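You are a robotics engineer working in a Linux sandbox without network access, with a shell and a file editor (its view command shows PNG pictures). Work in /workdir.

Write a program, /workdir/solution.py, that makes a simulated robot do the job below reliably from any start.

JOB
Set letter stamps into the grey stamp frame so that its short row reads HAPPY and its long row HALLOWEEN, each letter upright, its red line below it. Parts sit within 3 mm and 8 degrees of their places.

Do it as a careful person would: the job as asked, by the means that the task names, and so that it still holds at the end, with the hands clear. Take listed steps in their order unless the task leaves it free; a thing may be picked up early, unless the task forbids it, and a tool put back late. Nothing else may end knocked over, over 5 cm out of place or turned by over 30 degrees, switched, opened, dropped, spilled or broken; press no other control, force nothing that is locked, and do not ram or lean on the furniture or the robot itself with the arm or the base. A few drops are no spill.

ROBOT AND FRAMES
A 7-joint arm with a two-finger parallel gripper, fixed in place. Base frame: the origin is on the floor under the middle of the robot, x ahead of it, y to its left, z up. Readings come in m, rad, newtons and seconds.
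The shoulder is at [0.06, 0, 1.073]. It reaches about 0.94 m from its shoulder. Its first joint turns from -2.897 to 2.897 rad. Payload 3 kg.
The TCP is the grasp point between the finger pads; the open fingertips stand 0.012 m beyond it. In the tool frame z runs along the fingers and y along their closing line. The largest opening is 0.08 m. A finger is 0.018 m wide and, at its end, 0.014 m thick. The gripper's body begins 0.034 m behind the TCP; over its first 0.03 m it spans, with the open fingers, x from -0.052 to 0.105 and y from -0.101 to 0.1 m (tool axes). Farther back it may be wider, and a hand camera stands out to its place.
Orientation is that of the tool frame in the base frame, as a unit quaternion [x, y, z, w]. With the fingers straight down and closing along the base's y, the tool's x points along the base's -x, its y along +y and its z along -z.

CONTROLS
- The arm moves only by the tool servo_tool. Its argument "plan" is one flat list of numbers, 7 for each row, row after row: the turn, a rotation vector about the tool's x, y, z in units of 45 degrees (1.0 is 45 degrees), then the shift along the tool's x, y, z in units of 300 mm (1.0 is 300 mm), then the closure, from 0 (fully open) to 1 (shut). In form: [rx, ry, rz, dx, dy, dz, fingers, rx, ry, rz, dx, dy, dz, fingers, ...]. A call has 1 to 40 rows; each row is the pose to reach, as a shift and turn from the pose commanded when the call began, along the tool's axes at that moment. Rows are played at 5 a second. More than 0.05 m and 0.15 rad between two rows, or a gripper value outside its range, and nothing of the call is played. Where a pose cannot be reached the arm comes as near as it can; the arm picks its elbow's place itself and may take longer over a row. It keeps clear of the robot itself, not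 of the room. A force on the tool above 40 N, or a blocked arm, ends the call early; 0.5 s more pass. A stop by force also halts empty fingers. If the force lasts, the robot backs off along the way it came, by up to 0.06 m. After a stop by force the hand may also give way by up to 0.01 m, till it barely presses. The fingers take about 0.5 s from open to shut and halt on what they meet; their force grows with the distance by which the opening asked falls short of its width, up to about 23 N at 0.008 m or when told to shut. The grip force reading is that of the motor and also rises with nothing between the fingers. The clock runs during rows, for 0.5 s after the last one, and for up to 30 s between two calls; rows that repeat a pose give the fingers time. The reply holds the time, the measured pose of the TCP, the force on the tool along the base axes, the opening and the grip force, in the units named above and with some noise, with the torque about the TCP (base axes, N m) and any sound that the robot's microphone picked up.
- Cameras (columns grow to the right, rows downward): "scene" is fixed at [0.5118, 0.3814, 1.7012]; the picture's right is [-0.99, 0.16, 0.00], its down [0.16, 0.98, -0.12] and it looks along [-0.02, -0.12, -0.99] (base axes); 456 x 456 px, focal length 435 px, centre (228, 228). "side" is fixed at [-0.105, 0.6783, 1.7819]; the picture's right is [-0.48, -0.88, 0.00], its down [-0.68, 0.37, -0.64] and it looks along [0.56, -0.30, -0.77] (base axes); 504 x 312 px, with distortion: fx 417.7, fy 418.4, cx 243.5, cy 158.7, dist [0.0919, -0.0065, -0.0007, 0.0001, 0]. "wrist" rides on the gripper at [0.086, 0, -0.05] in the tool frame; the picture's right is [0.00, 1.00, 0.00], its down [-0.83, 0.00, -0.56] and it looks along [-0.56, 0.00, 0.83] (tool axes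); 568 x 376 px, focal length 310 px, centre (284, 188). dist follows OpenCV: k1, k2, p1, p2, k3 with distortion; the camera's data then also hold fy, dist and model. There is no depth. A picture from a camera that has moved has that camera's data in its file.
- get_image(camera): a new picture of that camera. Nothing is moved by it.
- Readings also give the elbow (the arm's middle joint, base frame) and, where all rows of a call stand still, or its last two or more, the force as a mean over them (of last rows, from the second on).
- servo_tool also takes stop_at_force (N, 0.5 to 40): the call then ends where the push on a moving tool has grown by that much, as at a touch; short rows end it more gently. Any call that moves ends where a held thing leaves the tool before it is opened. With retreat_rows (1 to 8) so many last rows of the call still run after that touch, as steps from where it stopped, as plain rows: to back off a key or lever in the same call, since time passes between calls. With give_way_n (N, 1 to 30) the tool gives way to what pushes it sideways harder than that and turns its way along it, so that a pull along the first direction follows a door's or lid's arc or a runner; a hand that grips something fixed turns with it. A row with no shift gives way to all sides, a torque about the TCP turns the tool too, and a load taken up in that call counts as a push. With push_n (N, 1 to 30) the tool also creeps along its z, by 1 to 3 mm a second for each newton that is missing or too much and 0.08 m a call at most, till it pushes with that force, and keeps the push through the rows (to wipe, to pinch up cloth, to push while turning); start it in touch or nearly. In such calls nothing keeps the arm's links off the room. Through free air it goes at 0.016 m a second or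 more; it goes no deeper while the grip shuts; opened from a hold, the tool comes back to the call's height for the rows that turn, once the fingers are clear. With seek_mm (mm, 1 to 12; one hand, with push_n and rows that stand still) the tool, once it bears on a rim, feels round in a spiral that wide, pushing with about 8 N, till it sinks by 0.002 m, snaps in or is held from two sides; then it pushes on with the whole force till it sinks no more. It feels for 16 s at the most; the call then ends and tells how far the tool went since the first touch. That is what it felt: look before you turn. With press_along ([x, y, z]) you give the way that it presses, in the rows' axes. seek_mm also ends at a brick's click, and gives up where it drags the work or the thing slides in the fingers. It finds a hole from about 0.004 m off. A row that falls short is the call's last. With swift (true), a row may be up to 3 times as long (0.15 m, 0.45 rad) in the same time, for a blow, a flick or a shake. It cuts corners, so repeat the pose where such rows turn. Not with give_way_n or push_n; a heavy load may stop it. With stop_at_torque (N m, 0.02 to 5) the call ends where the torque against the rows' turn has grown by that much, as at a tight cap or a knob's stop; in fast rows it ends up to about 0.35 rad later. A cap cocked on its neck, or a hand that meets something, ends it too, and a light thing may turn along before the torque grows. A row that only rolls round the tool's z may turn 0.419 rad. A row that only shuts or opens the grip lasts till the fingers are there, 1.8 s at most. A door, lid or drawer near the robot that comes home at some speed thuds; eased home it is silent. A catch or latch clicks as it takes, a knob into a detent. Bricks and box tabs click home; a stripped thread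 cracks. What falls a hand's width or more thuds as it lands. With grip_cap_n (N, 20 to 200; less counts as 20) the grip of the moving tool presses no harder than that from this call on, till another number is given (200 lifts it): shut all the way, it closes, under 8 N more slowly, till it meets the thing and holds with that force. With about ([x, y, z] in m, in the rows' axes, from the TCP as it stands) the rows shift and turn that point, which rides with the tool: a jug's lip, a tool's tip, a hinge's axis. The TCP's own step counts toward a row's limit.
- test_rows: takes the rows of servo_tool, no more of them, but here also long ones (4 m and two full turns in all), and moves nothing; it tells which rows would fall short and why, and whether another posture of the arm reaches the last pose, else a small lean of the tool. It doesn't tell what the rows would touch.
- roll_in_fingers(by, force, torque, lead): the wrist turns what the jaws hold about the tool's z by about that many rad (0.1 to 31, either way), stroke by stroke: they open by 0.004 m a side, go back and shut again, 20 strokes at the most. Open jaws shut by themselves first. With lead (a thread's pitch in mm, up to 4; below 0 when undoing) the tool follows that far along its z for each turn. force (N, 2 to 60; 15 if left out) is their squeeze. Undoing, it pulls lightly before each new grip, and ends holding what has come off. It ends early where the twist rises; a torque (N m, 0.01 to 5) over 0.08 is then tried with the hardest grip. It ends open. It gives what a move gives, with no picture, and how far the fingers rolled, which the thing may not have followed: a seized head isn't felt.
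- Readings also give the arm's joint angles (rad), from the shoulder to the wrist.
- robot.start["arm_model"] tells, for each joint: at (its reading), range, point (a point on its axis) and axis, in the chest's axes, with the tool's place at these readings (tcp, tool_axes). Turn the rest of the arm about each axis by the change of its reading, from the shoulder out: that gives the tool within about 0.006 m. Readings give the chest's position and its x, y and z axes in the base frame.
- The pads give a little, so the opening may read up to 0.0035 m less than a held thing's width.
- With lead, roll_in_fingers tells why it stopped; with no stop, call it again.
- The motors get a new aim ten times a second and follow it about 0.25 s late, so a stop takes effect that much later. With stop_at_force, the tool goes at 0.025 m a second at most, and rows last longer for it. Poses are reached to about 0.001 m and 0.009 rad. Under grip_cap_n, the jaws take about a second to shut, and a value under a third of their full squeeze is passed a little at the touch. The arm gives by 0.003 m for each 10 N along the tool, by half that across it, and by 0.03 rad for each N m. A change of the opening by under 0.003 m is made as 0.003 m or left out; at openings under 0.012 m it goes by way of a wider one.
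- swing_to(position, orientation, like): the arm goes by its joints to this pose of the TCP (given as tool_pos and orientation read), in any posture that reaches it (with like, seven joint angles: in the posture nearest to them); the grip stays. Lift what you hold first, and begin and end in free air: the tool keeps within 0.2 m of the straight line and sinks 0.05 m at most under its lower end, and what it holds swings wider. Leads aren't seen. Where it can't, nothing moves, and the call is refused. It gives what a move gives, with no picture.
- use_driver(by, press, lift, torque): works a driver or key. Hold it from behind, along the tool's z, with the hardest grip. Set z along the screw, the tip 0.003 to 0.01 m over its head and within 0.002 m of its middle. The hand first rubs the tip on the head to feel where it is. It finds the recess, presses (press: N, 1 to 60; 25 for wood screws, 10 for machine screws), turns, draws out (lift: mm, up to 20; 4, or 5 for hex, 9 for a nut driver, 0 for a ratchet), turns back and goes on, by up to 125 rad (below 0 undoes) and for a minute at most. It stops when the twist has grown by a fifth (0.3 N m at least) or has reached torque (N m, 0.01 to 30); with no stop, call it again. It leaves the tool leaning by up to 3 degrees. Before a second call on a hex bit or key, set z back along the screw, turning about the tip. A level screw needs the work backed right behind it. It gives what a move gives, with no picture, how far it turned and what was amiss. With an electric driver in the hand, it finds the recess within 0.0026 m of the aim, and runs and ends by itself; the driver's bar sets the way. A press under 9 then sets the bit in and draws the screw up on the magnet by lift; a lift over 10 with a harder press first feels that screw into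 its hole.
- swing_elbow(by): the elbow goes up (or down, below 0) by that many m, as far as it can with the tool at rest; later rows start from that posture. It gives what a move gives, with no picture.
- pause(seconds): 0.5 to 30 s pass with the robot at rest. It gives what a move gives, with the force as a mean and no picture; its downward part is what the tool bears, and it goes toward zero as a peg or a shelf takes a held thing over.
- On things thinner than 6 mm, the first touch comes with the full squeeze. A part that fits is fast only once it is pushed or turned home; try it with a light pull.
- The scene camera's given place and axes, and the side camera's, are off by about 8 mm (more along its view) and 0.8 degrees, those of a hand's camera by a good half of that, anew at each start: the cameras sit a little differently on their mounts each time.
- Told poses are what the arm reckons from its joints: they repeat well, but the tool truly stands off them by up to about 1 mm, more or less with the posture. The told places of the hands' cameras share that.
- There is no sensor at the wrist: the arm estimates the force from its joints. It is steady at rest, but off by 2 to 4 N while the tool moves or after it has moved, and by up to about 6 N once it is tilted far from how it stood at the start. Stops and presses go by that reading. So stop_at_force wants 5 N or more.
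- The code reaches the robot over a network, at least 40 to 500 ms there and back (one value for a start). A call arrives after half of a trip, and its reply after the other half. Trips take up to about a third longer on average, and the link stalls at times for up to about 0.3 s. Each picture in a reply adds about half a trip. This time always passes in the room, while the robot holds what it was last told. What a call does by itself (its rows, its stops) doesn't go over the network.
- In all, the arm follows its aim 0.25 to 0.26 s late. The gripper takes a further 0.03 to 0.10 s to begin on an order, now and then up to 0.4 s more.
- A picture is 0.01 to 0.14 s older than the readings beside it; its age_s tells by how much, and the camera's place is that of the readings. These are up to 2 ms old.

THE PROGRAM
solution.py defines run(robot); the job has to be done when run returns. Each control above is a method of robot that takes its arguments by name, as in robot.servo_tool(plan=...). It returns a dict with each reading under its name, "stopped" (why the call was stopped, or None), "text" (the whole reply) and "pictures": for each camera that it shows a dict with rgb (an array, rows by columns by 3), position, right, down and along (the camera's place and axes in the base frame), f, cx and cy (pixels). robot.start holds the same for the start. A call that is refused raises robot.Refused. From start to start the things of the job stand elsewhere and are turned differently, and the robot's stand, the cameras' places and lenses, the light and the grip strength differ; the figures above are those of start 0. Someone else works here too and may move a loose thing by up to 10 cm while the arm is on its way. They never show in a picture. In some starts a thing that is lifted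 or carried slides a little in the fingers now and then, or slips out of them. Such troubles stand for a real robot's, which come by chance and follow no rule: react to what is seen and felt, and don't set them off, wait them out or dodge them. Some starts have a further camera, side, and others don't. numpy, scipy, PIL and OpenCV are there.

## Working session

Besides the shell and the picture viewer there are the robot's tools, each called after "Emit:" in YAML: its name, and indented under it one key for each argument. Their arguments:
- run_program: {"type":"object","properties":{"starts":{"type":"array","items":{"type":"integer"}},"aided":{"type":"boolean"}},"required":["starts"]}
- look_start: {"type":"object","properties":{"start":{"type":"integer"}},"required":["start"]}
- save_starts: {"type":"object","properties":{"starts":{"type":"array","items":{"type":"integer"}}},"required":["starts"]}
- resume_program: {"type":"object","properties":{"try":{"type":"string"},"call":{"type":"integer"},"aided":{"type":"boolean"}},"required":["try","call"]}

Start 0 reads:
clock: 0.0
tool_pos: [0.4746, 0.0479, 1.0012]
orientation: [-0.001, 1.0, 0.0, 0.0]
force: [0.0, 0.0, 0.0]
moment: [0.0, 0.0, 0.0]
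opening: 0.0799
grip_force: 0.0
joint angles: [0.11, -0.298, 0.005, 2.588, 0.002, 0.85, 0.112]
elbow: [0.046, -0.0009, 1.3992]
chest position: [-0.0, -0.0, 1.073]
chest axes: [[1.0, 0.0, 0.0], [0.0, 1.0, 0.0], [0.0, 0.0, 1.0]]
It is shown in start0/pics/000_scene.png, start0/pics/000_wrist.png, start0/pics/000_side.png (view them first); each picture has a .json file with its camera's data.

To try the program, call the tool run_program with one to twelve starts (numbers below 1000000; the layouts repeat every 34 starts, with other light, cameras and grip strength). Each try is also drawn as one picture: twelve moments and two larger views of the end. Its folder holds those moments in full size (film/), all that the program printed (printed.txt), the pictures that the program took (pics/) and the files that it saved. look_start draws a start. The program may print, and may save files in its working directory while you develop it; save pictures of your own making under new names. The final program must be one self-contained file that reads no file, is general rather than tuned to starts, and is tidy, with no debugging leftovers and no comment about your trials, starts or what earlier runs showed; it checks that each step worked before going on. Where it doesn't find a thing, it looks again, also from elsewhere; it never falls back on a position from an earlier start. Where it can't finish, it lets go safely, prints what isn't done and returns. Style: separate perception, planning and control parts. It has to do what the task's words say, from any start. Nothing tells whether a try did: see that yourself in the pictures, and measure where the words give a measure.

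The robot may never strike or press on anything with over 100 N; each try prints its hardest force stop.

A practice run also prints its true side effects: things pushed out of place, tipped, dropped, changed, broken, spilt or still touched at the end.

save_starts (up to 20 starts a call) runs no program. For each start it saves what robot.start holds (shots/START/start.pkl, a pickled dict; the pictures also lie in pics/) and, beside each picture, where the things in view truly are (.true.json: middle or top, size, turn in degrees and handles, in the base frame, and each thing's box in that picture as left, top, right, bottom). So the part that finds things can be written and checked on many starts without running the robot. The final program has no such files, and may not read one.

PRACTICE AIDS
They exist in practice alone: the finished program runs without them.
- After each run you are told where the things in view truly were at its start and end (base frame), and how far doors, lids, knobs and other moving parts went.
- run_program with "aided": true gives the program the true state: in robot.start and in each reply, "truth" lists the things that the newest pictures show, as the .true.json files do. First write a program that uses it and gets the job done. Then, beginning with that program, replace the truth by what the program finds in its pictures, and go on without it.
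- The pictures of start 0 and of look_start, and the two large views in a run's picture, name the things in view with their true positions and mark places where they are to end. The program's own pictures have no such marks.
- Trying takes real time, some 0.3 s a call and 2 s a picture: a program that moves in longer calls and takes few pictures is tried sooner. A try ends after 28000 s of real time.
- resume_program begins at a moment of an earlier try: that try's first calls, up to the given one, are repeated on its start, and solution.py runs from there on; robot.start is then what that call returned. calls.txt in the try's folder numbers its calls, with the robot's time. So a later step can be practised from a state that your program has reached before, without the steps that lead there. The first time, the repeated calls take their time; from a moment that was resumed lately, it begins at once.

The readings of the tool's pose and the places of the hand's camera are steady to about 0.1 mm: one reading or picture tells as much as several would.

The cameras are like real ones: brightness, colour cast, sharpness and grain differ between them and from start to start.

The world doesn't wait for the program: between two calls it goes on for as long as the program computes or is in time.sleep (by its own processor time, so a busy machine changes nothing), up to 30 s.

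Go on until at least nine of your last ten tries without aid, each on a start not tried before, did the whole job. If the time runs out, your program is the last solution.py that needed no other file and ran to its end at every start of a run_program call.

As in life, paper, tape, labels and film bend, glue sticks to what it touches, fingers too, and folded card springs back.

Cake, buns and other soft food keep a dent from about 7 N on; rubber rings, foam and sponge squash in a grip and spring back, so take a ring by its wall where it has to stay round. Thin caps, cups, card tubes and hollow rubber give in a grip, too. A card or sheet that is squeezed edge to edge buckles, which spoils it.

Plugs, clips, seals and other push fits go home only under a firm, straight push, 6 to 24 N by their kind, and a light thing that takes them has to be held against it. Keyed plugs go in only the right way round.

```bash
cd /workdir; ls -laR . | head -50; cat start0/pics/*.json; nproc; free -g; python3 -c "import cv2, scipy, numpy, PIL; print(cv2.__version__, scipy.__version__, numpy.__version__, PIL.__version__)"; python3 --version
```

```text
.:
total 16
drwxr-xr-x  4 agent agent 4096 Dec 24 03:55 .
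drwxr-xr-x 22 root  root  4096 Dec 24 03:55 ..
drwxr-xr-x  2 agent agent 4096 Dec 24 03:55 pics
drwxr-xr-x  3 agent agent 4096 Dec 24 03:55 start0

./pics:
total 8
drwxr-xr-x 2 agent agent 4096 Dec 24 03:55 .
drwxr-xr-x 4 agent agent 4096 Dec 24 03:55 ..

./start0:
total 12
drwxr-xr-x 3 agent agent 4096 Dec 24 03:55 .
drwxr-xr-x 4 agent agent 4096 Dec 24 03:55 ..
drwxr-xr-x 2 agent agent 4096 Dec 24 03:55 pics

./start0/pics:
total 924
drwxr-xr-x 2 agent agent   4096 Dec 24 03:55 .
drwxr-xr-x 3 agent agent   4096 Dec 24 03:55 ..
-rw-r--r-- 1 agent agent    198 Jan  1  1970 000_scene.json
-rw-r--r-- 1 agent agent 346111 Jan  1  1970 000_scene.png
-rw-r--r-- 1 agent agent    274 Jan  1  1970 000_side.json
-rw-r--r-- 1 agent agent 247918 Jan  1  1970 000_side.png
-rw-r--r-- 1 agent agent    195 Jan  1  1970 000_wrist.json
-rw-r--r-- 1 agent agent 325723 Jan  1  1970 000_wrist.png
{"position": [0.5118, 0.3814, 1.7012], "right": [-0.9869, 0.1615, 0.0], "down": [0.1603, 0.9794, -0.1228], "along": [-0.0198, -0.1212, -0.9924], "f": 435.1, "cx": 228.0, "cy": 228.0, "age_s": 0.043}{"position": [-0.105, 0.6783, 1.7819], "right": [-0.478, -0.8784, 0.0], "down": [-0.678, 0.369, -0.6357], "along": [0.5584, -0.3039, -0.7719], "f": 417.7, "cx": 243.5, "cy": 158.7, "fy": 418.4, "dist": [0.0919, -0.0065, -0.0007, 0.0001, 0], "model": "radial", "age_s": 0.08}{"position": [0.3876, 0.048, 1.0512], "right": [-0.0025, 1.0, -0.0007], "down": [0.8267, 0.0025, 0.5626], "along": [0.5626, 0.0009, -0.8267], "f": 310.5, "cx": 284.0, "cy": 188.0, "age_s": 0.045}2
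               total        used        free      shared  buff/cache   available
Mem:               3           0           3           0           0           3
Swap:              0           0           0
4.12.0 1.16.1 2.3.5 12.3.0
Python 3.13.15
```

View /workdir/start0/pics/000_scene.png

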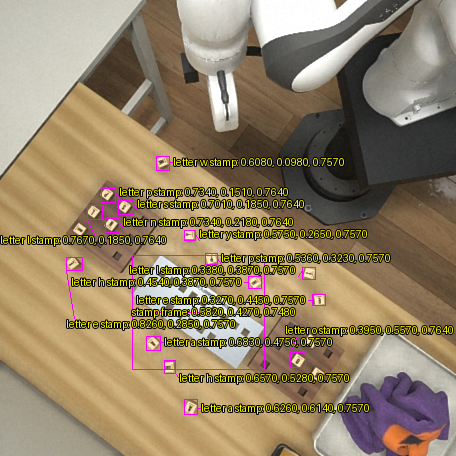

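View /workdir/start0/pics/000_wrist.png

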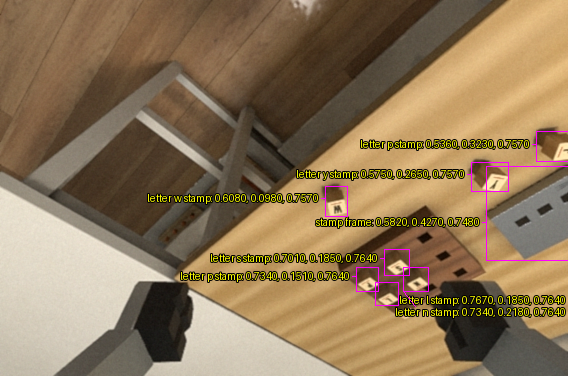

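View /workdir/start0/pics/000_side.png

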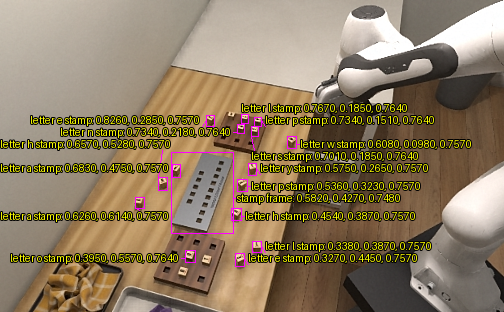

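Emit:
save_starts:
  starts: [0,1,2,3,4,5,6,7,8,9,10,11,12,13,14,15,16,17,18,19]

```text
shots/0: start.pkl, pics/000_scene.true.json, pics/000_wrist.true.json, pics/000_side.true.json
shots/1: start.pkl, pics/000_scene.true.json, pics/000_wrist.true.json, pics/000_side.true.json
shots/2: start.pkl, pics/000_scene.true.json, pics/000_wrist.true.json, pics/000_side.true.json
shots/3: start.pkl, pics/000_scene.true.json, pics/000_wrist.true.json, pics/000_side.true.json
shots/4: start.pkl, pics/000_scene.true.json, pics/000_wrist.true.json, pics/000_side.true.json
shots/5: start.pkl, pics/000_scene.true.json, pics/000_wrist.true.json, pics/000_side.true.json
shots/6: start.pkl, pics/000_scene.true.json, pics/000_wrist.true.json, pics/000_side.true.json
shots/7: start.pkl, pics/000_scene.true.json, pics/000_wrist.true.json, pics/000_side.true.json
shots/8: start.pkl, pics/000_scene.true.json, pics/000_wrist.true.json, pics/000_side.true.json
shots/9: start.pkl, pics/000_scene.true.json, pics/000_wrist.true.json, pics/000_side.true.json
shots/10: start.pkl, pics/000_scene.true.json, pics/000_wrist.true.json, pics/000_side.true.json
shots/11: start.pkl, pics/000_scene.true.json, pics/000_wrist.true.json, pics/000_side.true.json
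shots/12: start.pkl, pics/000_scene.true.json, pics/000_wrist.true.json, pics/000_side.true.json
shots/13: start.pkl, pics/000_scene.true.json, pics/000_wrist.true.json, pics/000_side.true.json
shots/14: start.pkl, pics/000_scene.true.json, pics/000_wrist.true.json, pics/000_side.true.json
shots/15: start.pkl, pics/000_scene.true.json, pics/000_wrist.true.json, pics/000_side.true.json
shots/16: start.pkl, pics/000_scene.true.json, pics/000_wrist.true.json, pics/000_side.true.json
shots/17: start.pkl, pics/000_scene.true.json, pics/000_wrist.true.json, pics/000_side.true.json
shots/18: start.pkl, pics/000_scene.true.json, pics/000_wrist.true.json, pics/000_side.true.json
shots/19: start.pkl, pics/000_scene.true.json, pics/000_wrist.true.json, pics/000_side.true.json
```

Emit:
look_start:
  start: 1

```text
clock: 0.0
tool_pos: [0.4031, 0.2703, 1.0247]
orientation: [-0.001, 1.0, -0.001, 0.0]
force: [0.0, 0.0, 0.0]
moment: [0.0, 0.0, 0.0]
opening: 0.08
grip_force: 0.1
joint angles: [0.661, -0.274, 0.005, 2.499, 0.0, 0.918, 0.665]
elbow: [0.0549, -0.003, 1.3999]
chest position: [-0.0001, 0.0, 1.0731]
chest axes: [[1.0, 0.0, 0.0], [0.0, 1.0, 0.0], [0.0, 0.0, 1.0]]
pictures: runs/002_start1/pics/000_scene.png, runs/002_start1/pics/000_wrist.png, runs/002_start1/pics/000_side.png
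```

Emit:
save_starts:
  starts: [20,21,22,23,24,25,26,27,28,29,30,31,32,33]

```text
shots/20: start.pkl, pics/000_scene.true.json, pics/000_wrist.true.json, pics/000_side.true.json
shots/21: start.pkl, pics/000_scene.true.json, pics/000_wrist.true.json, pics/000_side.true.json
shots/22: start.pkl, pics/000_scene.true.json, pics/000_wrist.true.json, pics/000_side.true.json
shots/23: start.pkl, pics/000_scene.true.json, pics/000_wrist.true.json, pics/000_side.true.json
shots/24: start.pkl, pics/000_scene.true.json, pics/000_wrist.true.json, pics/000_side.true.json
shots/25: start.pkl, pics/000_scene.true.json, pics/000_wrist.true.json, pics/000_side.true.json
shots/26: start.pkl, pics/000_scene.true.json, pics/000_wrist.true.json, pics/000_side.true.json
shots/27: start.pkl, pics/000_scene.true.json, pics/000_wrist.true.json, pics/000_side.true.json
shots/28: start.pkl, pics/000_scene.true.json, pics/000_wrist.true.json, pics/000_side.true.json
shots/29: start.pkl, pics/000_scene.true.json, pics/000_wrist.true.json, pics/000_side.true.json
shots/30: start.pkl, pics/000_scene.true.json, pics/000_wrist.true.json, pics/000_side.true.json
shots/31: start.pkl, pics/000_scene.true.json, pics/000_wrist.true.json, pics/000_side.true.json
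shots/32: start.pkl, pics/000_scene.true.json, pics/000_wrist.true.json, pics/000_side.true.json
shots/33: start.pkl, pics/000_scene.true.json, pics/000_wrist.true.json, pics/000_side.true.json
```

```bash
cd /workdir; ls shots/0 shots/0/pics; cat shots/0/pics/000_scene.true.json; echo; python3 -c "
import pickle
d=pickle.load(open('shots/0/start.pkl','rb'))
def show(d,i=0):
    for k,v in d.items():
        if isinstance(v,dict): print(' '*i,k); show(v,i+2)
        elif hasattr(v,'shape') and v.size>50: print(' '*i,k,v.shape,v.dtype)
        else: print(' '*i,k,repr(v))
show(d)
"
```

```text
shots/0:
pics
start.pkl

shots/0/pics:
000_scene.json
000_scene.png
000_scene.true.json
000_side.json
000_side.png
000_side.true.json
000_wrist.json
000_wrist.png
000_wrist.true.json
{"time_s": 0.0, "things": [{"name": "stamp frame", "centre": [0.582, 0.427, 0.748], "size": [0.27, 0.104, 0.016], "yaw": -44.0, "tilt": 0, "foot_top_z": [0.74, 0.756], "box": [132, 255, 264, 369]}, {"name": "letter h stamp", "centre": [0.657, 0.528, 0.757], "size": [0.02, 0.02, 0.035], "yaw": -95.0, "tilt": 0, "foot_top_z": [0.74, 0.775], "box": [164, 360, 175, 373]}, {"name": "letter a stamp", "centre": [0.626, 0.614, 0.757], "size": [0.02, 0.02, 0.035], "yaw": -35.0, "tilt": 0, "foot_top_z": [0.74, 0.775], "box": [184, 399, 197, 414]}, {"name": "letter p stamp", "centre": [0.536, 0.323, 0.757], "size": [0.02, 0.02, 0.035], "yaw": 8.0, "tilt": 0, "foot_top_z": [0.74, 0.775], "box": [205, 253, 217, 264]}, {"name": "letter p stamp", "centre": [0.734, 0.151, 0.764], "size": [0.02, 0.02, 0.035], "yaw": -45.0, "tilt": 0, "foot_top_z": [0.747, 0.782], "box": [101, 188, 115, 202]}, {"name": "letter y stamp", "centre": [0.575, 0.265, 0.757], "size": [0.02, 0.02, 0.035], "yaw": -100.0, "tilt": 0, "foot_top_z":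 [0.74, 0.775], "box": [184, 230, 195, 240]}, {"name": "letter h stamp", "centre": [0.454, 0.387, 0.757], "size": [0.02, 0.02, 0.035], "yaw": -63.0, "tilt": 0, "foot_top_z": [0.74, 0.775], "box": [248, 276, 261, 288]}, {"name": "letter a stamp", "centre": [0.683, 0.475, 0.757], "size": [0.02, 0.02, 0.035], "yaw": 37.0, "tilt": 0, "foot_top_z": [0.74, 0.775], "box": [146, 336, 160, 350]}, {"name": "letter l stamp", "centre": [0.338, 0.387, 0.757], "size": [0.02, 0.02, 0.035], "yaw": -117.0, "tilt": 0, "foot_top_z": [0.74, 0.775], "box": [302, 267, 315, 279]}, {"name": "letter l stamp", "centre": [0.767, 0.185, 0.764], "size": [0.02, 0.02, 0.035], "yaw": -45.0, "tilt": 0, "foot_top_z": [0.747, 0.782], "box": [87, 205, 102, 219]}, {"name": "letter o stamp", "centre": [0.395, 0.557, 0.764], "size": [0.02, 0.02, 0.035], "yaw": -45.0, "tilt": 0, "foot_top_z": [0.747, 0.782], "box": [290, 352, 305, 367]}, {"name": "letter w stamp", "centre": [0.608, 0.098, 0.757], "size": [0.02, 0.02, 0.035], "yaw": -75.0, "tilt": 0, "foot_top_z": [0.74, 0.775], "box": [156, 156, 169, 170]}, {"name": "letter e stamp", "centre": [0.327, 0.445, 0.757], "size": [0.02, 0.02, 0.035], "yaw": -4.0, "tilt": 0, "foot_top_z": [0.74, 0.775], "box": [312, 294, 325, 305]}, {"name": "letter e stamp", "centre": [0.826, 0.285, 0.757], "size": [0.02, 0.02, 0.035], "yaw": -61.0, "tilt": 0, "foot_top_z": [0.74, 0.775], "box": [66, 257, 82, 270]}, {"name": "letter n stamp", "centre": [0.734, 0.218, 0.764], "size": [0.02, 0.02, 0.035], "yaw": 135.0, "tilt": 0, "foot_top_z": [0.747, 0.782], "box": [105, 218, 119, 232]}, {"name": "letter s stamp", "centre": [0.701, 0.185, 0.764], "size": [0.02, 0.02, 0.035], "yaw": -45.0, "tilt": 0, "foot_top_z": [0.747, 0.782], "box": [118, 200, 133, 214]}]}
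 stopped None
 text 'clock: 0.0\ntool_pos: [0.4746, 0.0479, 1.0012]\norientation: [-0.001, 1.0, 0.0, 0.0]\nforce: [0.0, 0.0, 0.0]\nmoment: [0.0, 0.0, 0.0]\nopening: 0.0799\ngrip_force: 0.0\njoint angles: [0.11, -0.298, 0.005, 2.588, 0.002, 0.85, 0.112]\nelbow: [0.046, -0.0009, 1.3992]\nchest position: [-0.0, -0.0, 1.073]\nchest axes: [[1.0, 0.0, 0.0], [0.0, 1.0, 0.0], [0.0, 0.0, 1.0]]'
 clock 0.0
 tool_pos [0.4746, 0.0479, 1.0012]
 orientation [-0.001, 1.0, 0.0, 0.0]
 force [0.0, 0.0, 0.0]
 moment [0.0, 0.0, 0.0]
 opening 0.0799
 grip_force 0.0
 joint angles [0.11, -0.298, 0.005, 2.588, 0.002, 0.85, 0.112]
 elbow [0.046, -0.0009, 1.3992]
 chest position [-0.0, -0.0, 1.073]
 chest axes [[1.0, 0.0, 0.0], [0.0, 1.0, 0.0], [0.0, 0.0, 1.0]]
 pictures
   scene
     position array([0.5118, 0.3814, 1.7012])
     right array([-0.9869,  0.1615,  0.    ])
     down array([ 0.1603,  0.9794, -0.1228])
     along array([-0.0198, -0.1212, -0.9924])
     f 435.1
     cx 228.0
     cy 228.0
     age_s 0.043
     rgb (456, 456, 3) uint8
   wrist
     position array([0.3876, 0.048 , 1.0512])
     right array([-2.5e-03,  1.0e+00, -7.0e-04])
     down array([0.8267, 0.0025, 0.5626])
     along array([ 0.5626,  0.0009, -0.8267])
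     f 310.5
     cx 284.0
     cy 188.0
     age_s 0.045
     rgb (376, 568, 3) uint8
   side
     position array([-0.105 ,  0.6783,  1.7819])
     right array([-0.478 , -0.8784,  0.    ])
     down array([-0.678 ,  0.369 , -0.6357])
     along array([ 0.5584, -0.3039, -0.7719])
     f 417.7
     cx 243.5
     cy 158.7
     fy 418.4
     dist array([ 0.0919, -0.0065, -0.0007,  0.0001,  0.    ])
     model 'radial'
     age_s 0.08
     rgb (312, 504, 3) uint8
 arm_model
   at [0.10926, -0.29793, 0.00576, 2.58867, 0.00244, 0.85032, 0.1117]
   range [[-2.86234, 2.86234], [-1.72788, 1.72788], [-2.86234, 2.86234], [0.10472, 3.03687], [-2.86234, 2.86234], [-0.57596, 3.12414], [-3.64774, 2.07694]]
   point [[0.06, 0.0, 0.0], [0.06, 0.0, 0.0], [-0.0322, -0.0101, 0.3021], [0.0461, -0.001, 0.3263], [0.387, 0.0379, 0.1352], [0.387, 0.0379, 0.1352], [0.4745, 0.0479, 0.0282]]
   axis [[0.0, 0.0, 1.0], [-0.1091, 0.994, 0.0], [-0.2919, -0.032, 0.9559], [-0.1145, 0.9934, -0.0017], [0.7471, 0.085, -0.6593], [-0.113, 0.9936, 0.0001], [0.0006, 0.0002, -1.0]]
   slides [False, False, False, False, False, False, False]
   tcp [0.4746, 0.0479, -0.0718]
   tool_axes [[-1.0, -0.0015, -0.0006], [-0.0015, 1.0, 0.0002], [0.0006, 0.0002, -1.0]]
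```

View /workdir/runs/002_start1/pics/000_scene.png

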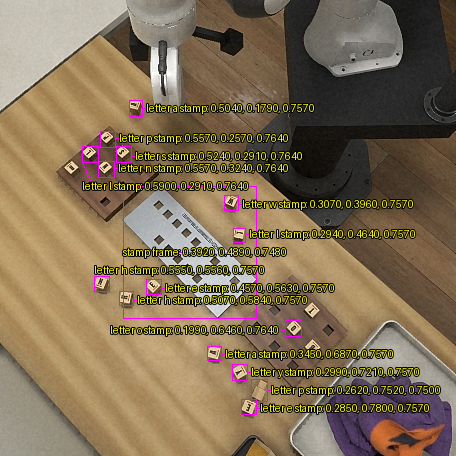

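```bash
cd /workdir; cat > survey.py <<'E'
import json,glob,pickle,numpy as np
for s in range(34):
    th={}
    for f in glob.glob(f'shots/{s}/pics/*.true.json'):
        for t in json.load(open(f))['things']:
            th[(t['name'],tuple(t['centre']))]=t
    d=pickle.load(open(f'shots/{s}/start.pkl','rb'))
    fr=[t for t in th.values() if t['name']=='stamp frame']
    st=[t for t in th.values() if t['name']!='stamp frame']
    r=[np.hypot(t['centre'][0]-.06,t['centre'][1]) for t in st]
    print(s,list(d['pictures']),d['tool_pos'],d['chest position'],[(f['centre'],f['size'],f['yaw'],f['foot_top_z']) for f in fr],len(st),''.join(sorted(t['name'].split()[1] for t in st)),'r %.2f %.2f'%(min(r),max(r)))
    for t in st:
        if t['tilt']!=0 or t['size']!=[0.02,0.02,0.035]: print('      ',t)
E
python3 survey.py
```

```text
0 ['scene', 'wrist', 'side'] [0.4746, 0.0479, 1.0012] [-0.0, -0.0, 1.073] [([0.582, 0.427, 0.748], [0.27, 0.104, 0.016], -44.0, [0.74, 0.756])] 15 aaeehhllnoppswy r 0.48 0.84
1 ['scene', 'wrist', 'side'] [0.4031, 0.2703, 1.0247] [-0.0001, 0.0, 1.0731] [([0.392, 0.489, 0.748], [0.27, 0.104, 0.016], -47.0, [0.74, 0.756])] 15 aaeehhllnoppswy r 0.47 0.81
       {'name': 'letter p stamp', 'centre': [0.262, 0.752, 0.75], 'size': [0.02, 0.02, 0.035], 'yaw': 153.0, 'tilt': 90, 'foot_top_z': [0.74, 0.76], 'box': [251, 379, 267, 401]}
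2 ['scene', 'wrist', 'side'] [0.4927, 0.0908, 1.001] [-0.0001, -0.0001, 1.073] [([0.444, 0.55, 0.748], [0.27, 0.104, 0.016], -45.0, [0.74, 0.756])] 15 aaeehhllnoppswy r 0.46 0.84
3 ['scene', 'wrist', 'side'] [0.0383, 0.3754, 1.0326] [0.0, -0.0, 1.073] [([0.493, 0.474, 0.748], [0.27, 0.104, 0.016], -41.0, [0.74, 0.756])] 15 aaeehhllnopptwy r 0.45 0.87
4 ['scene', 'wrist', 'side'] [0.3675, 0.3884, 1.0686] [-0.0001, 0.0001, 1.0731] [([0.621, 0.444, 0.748], [0.27, 0.104, 0.016], -45.0, [0.74, 0.756])] 15 aaeehhllnopptwy r 0.52 0.87
5 ['scene', 'wrist', 'side'] [0.2445, 0.3852, 1.0063] [0.0002, -0.0, 1.073] [([0.513, 0.462, 0.748], [0.27, 0.104, 0.016], -46.0, [0.74, 0.756])] 15 aaeehhllnopptwy r 0.45 0.80
6 ['scene', 'wrist', 'side'] [0.1142, 0.3762, 1.0118] [-0.0, 0.0, 1.0729] [([0.462, 0.363, 0.748], [0.27, 0.104, 0.016], -45.0, [0.74, 0.756])] 15 aaeehhllnopptwy r 0.40 0.77
7 ['scene', 'wrist', 'side'] [0.464, 0.2815, 1.0273] [-0.0001, 0.0001, 1.0729] [([0.562, 0.454, 0.748], [0.27, 0.104, 0.016], -48.0, [0.74, 0.756])] 15 aaeehhllnoppswy r 0.48 0.88
8 ['scene', 'wrist', 'side'] [0.2776, 0.3981, 0.9812] [-0.0001, -0.0001, 1.073] [([0.585, 0.409, 0.748], [0.27, 0.104, 0.016], -45.0, [0.74, 0.756])] 15 aaeehhllnopptwy r 0.45 0.82
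9 ['scene', 'wrist', 'side'] [0.4345, 0.0405, 1.0563] [0.0001, -0.0002, 1.073] [([0.512, 0.39, 0.748], [0.27, 0.104, 0.016], -47.0, [0.74, 0.756])] 15 aaeehhllnoppswy r 0.41 0.79
10 ['scene', 'wrist', 'side'] [0.5406, -0.0596, 1.0055] [-0.0002, -0.0001, 1.073] [([0.51, 0.487, 0.748], [0.27, 0.104, 0.016], -44.0, [0.74, 0.756])] 15 aaeehhllnoppswy r 0.51 0.88
11 ['scene', 'wrist', 'side'] [0.4659, 0.09, 1.064] [-0.0, 0.0001, 1.0731] [([0.548, 0.365, 0.748], [0.27, 0.104, 0.016], -41.0, [0.74, 0.756])] 15 aaeehhllnoppswy r 0.42 0.83
12 ['scene', 'wrist', 'side'] [0.4091, 0.3821, 1.0244] [-0.0001, -0.0001, 1.0729] [([0.467, 0.373, 0.748], [0.27, 0.104, 0.016], -45.0, [0.74, 0.756])] 15 aaeehhllnopptwy r 0.36 0.74
13 ['scene', 'wrist', 'side'] [0.0945, 0.3975, 1.0636] [0.0001, 0.0001, 1.0731] [([0.473, 0.428, 0.748], [0.27, 0.104, 0.016], -41.0, [0.74, 0.756])] 15 aaeehhllnopptwy r 0.42 0.83
14 ['scene', 'wrist', 'side'] [0.5034, -0.0199, 1.0892] [-0.0, -0.0001, 1.0731] [([0.548, 0.439, 0.748], [0.27, 0.104, 0.016], -49.0, [0.74, 0.756])] 15 aaeehhllnoppswy r 0.49 0.80
15 ['scene', 'wrist', 'side'] [0.3467, 0.4393, 1.0444] [-0.0002, -0.0, 1.0728] [([0.407, 0.528, 0.748], [0.27, 0.104, 0.016], -43.0, [0.74, 0.756])] 15 aaeehhllnoppswy r 0.50 0.79
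       {'name': 'letter l stamp', 'centre': [0.318, 0.739, 0.75], 'size': [0.02, 0.02, 0.035], 'yaw': -38.0, 'tilt': 90, 'foot_top_z': [0.74, 0.76], 'box': [295, 353, 306, 371]}
16 ['scene', 'wrist', 'side'] [0.4353, 0.2139, 1.0307] [-0.0, -0.0, 1.073] [([0.521, 0.358, 0.748], [0.27, 0.104, 0.016], -43.0, [0.74, 0.756])] 15 aaeehhllnoppswy r 0.37 0.83
17 ['scene', 'wrist', 'side'] [0.4026, 0.2707, 1.0264] [0.0001, -0.0001, 1.073] [([0.501, 0.447, 0.748], [0.27, 0.104, 0.016], -48.0, [0.74, 0.756])] 15 aaeehhllnoppswy r 0.46 0.83
18 ['scene', 'wrist', 'side'] [0.0689, 0.4617, 1.0555] [-0.0002, 0.0001, 1.0729] [([0.514, 0.472, 0.748], [0.27, 0.104, 0.016], -36.0, [0.74, 0.756])] 15 aaeehhllnopptwy r 0.49 0.89
19 ['scene', 'wrist', 'side'] [0.413, -0.0388, 1.0648] [-0.0, 0.0001, 1.073] [([0.542, 0.432, 0.748], [0.27, 0.104, 0.016], -44.0, [0.74, 0.756])] 14 aaeehhllnoppwy r 0.47 0.88
20 ['scene', 'wrist', 'side'] [0.405, -0.3118, 1.0029] [-0.0001, -0.0001, 1.073] [([0.627, 0.023, 0.748], [0.27, 0.104, 0.016], -84.0, [0.74, 0.756])] 15 aaeehhllnoppswy r 0.35 0.70
       {'name': 'letter a stamp', 'centre': [0.703, 0.267, 0.75], 'size': [0.02, 0.02, 0.035], 'yaw': -152.0, 'tilt': 90, 'foot_top_z': [0.74, 0.76], 'box': [87, 372, 106, 393]}
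21 ['scene', 'wrist', 'side'] [0.3587, 0.1515, 1.0564] [0.0, 0.0001, 1.073] [([0.621, 0.444, 0.748], [0.27, 0.104, 0.016], -45.0, [0.74, 0.756])] 14 aaeehhllnoppwy r 0.51 0.87
22 ['scene', 'wrist', 'side'] [0.3991, 0.0966, 1.0768] [-0.0, -0.0001, 1.0729] [([0.479, 0.515, 0.748], [0.27, 0.104, 0.016], -45.0, [0.74, 0.756])] 15 aaeehhllnoppswy r 0.50 0.80
       {'name': 'letter l stamp', 'centre': [0.242, 0.754, 0.75], 'size': [0.02, 0.02, 0.035], 'yaw': 40.0, 'tilt': 90, 'foot_top_z': [0.74, 0.76], 'box': [98, 98, 115, 114]}
23 ['scene', 'wrist', 'side'] [0.2174, 0.3504, 1.0269] [0.0001, 0.0001, 1.073] [([0.442, 0.426, 0.748], [0.27, 0.104, 0.016], -44.0, [0.74, 0.756])] 15 aaeehhllnopptwy r 0.41 0.73
24 ['scene', 'wrist', 'side'] [0.3803, 0.3017, 1.0128] [-0.0001, -0.0, 1.073] [([0.483, 0.522, 0.748], [0.27, 0.104, 0.016], -36.0, [0.74, 0.756])] 15 aaeehhllnoppswy r 0.48 0.83
25 ['scene', 'wrist', 'side'] [0.453, 0.032, 1.075] [-0.0, 0.0, 1.073] [([0.55, 0.43, 0.748], [0.27, 0.104, 0.016], -44.0, [0.74, 0.756])] 15 aaeehhllnoppswy r 0.45 0.83
26 ['scene', 'wrist', 'side'] [0.2097, 0.3406, 1.0017] [0.0002, -0.0001, 1.073] [([0.475, 0.584, 0.748], [0.27, 0.104, 0.016], -44.0, [0.74, 0.756])] 15 aaeehhllnopptwy r 0.51 0.86
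27 ['scene', 'wrist', 'side'] [0.3903, 0.0904, 1.0719] [-0.0001, 0.0001, 1.0729] [([0.396, 0.524, 0.748], [0.27, 0.104, 0.016], -44.0, [0.74, 0.756])] 15 aaeehhllnoppswy r 0.45 0.86
28 ['scene', 'wrist', 'side'] [0.1253, 0.357, 1.0719] [0.0, 0.0001, 1.073] [([0.377, 0.471, 0.748], [0.27, 0.104, 0.016], -40.0, [0.74, 0.756])] 15 aaeehhllnopptwy r 0.43 0.80
29 ['scene', 'wrist', 'side'] [0.4664, 0.1338, 1.0245] [-0.0, -0.0001, 1.0728] [([0.522, 0.559, 0.748], [0.27, 0.104, 0.016], -54.0, [0.74, 0.756])] 15 aaeehhllnoppswy r 0.53 0.89
30 ['scene', 'wrist', 'side'] [0.4445, 0.2786, 1.0034] [0.0, -0.0, 1.0731] [([0.444, 0.479, 0.748], [0.27, 0.104, 0.016], -45.0, [0.74, 0.756])] 15 aaeehhllnoppswy r 0.42 0.77
31 ['scene', 'wrist', 'side'] [0.5278, 0.1837, 1.0129] [0.0, -0.0, 1.0731] [([0.449, 0.422, 0.748], [0.27, 0.104, 0.016], -47.0, [0.74, 0.756])] 15 aaeehhllnoppswy r 0.42 0.80
32 ['scene', 'wrist', 'side'] [0.2621, 0.4329, 1.0175] [0.0001, 0.0, 1.073] [([0.574, 0.474, 0.748], [0.27, 0.104, 0.016], -36.0, [0.74, 0.756])] 15 aaeehhllnopptwy r 0.52 0.85
33 ['scene', 'wrist', 'side'] [0.2044, 0.3835, 1.0306] [0.0001, 0.0002, 1.073] [([0.447, 0.491, 0.748], [0.27, 0.104, 0.016], -43.0, [0.74, 0.756])] 15 aaeehhllnopptwy r 0.43 0.80
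```

```bash
cd /workdir; mkdir -p v; python3 -c "
from PIL import Image
for k in range(0,34,6):
    M=Image.new('RGB',(456*3,456*2))
    for i in range(6):
        if k+i<34:
            im=Image.open(f'shots/{k+i}/pics/000_scene.png'); print(im.size)
            M.paste(im,(456*(i%3),456*(i//3)))
    M.resize((456*3*4//3,456*2*4//3),Image.LANCZOS).save(f'v/m{k}.png')
Image.open('shots/0/pics/000_scene.png').crop((40,140,380,440)).resize((1360,1200),Image.BICUBIC).save('v/a.png')
" | sort | uniq -c
```

```text
     34 (456, 456)
```

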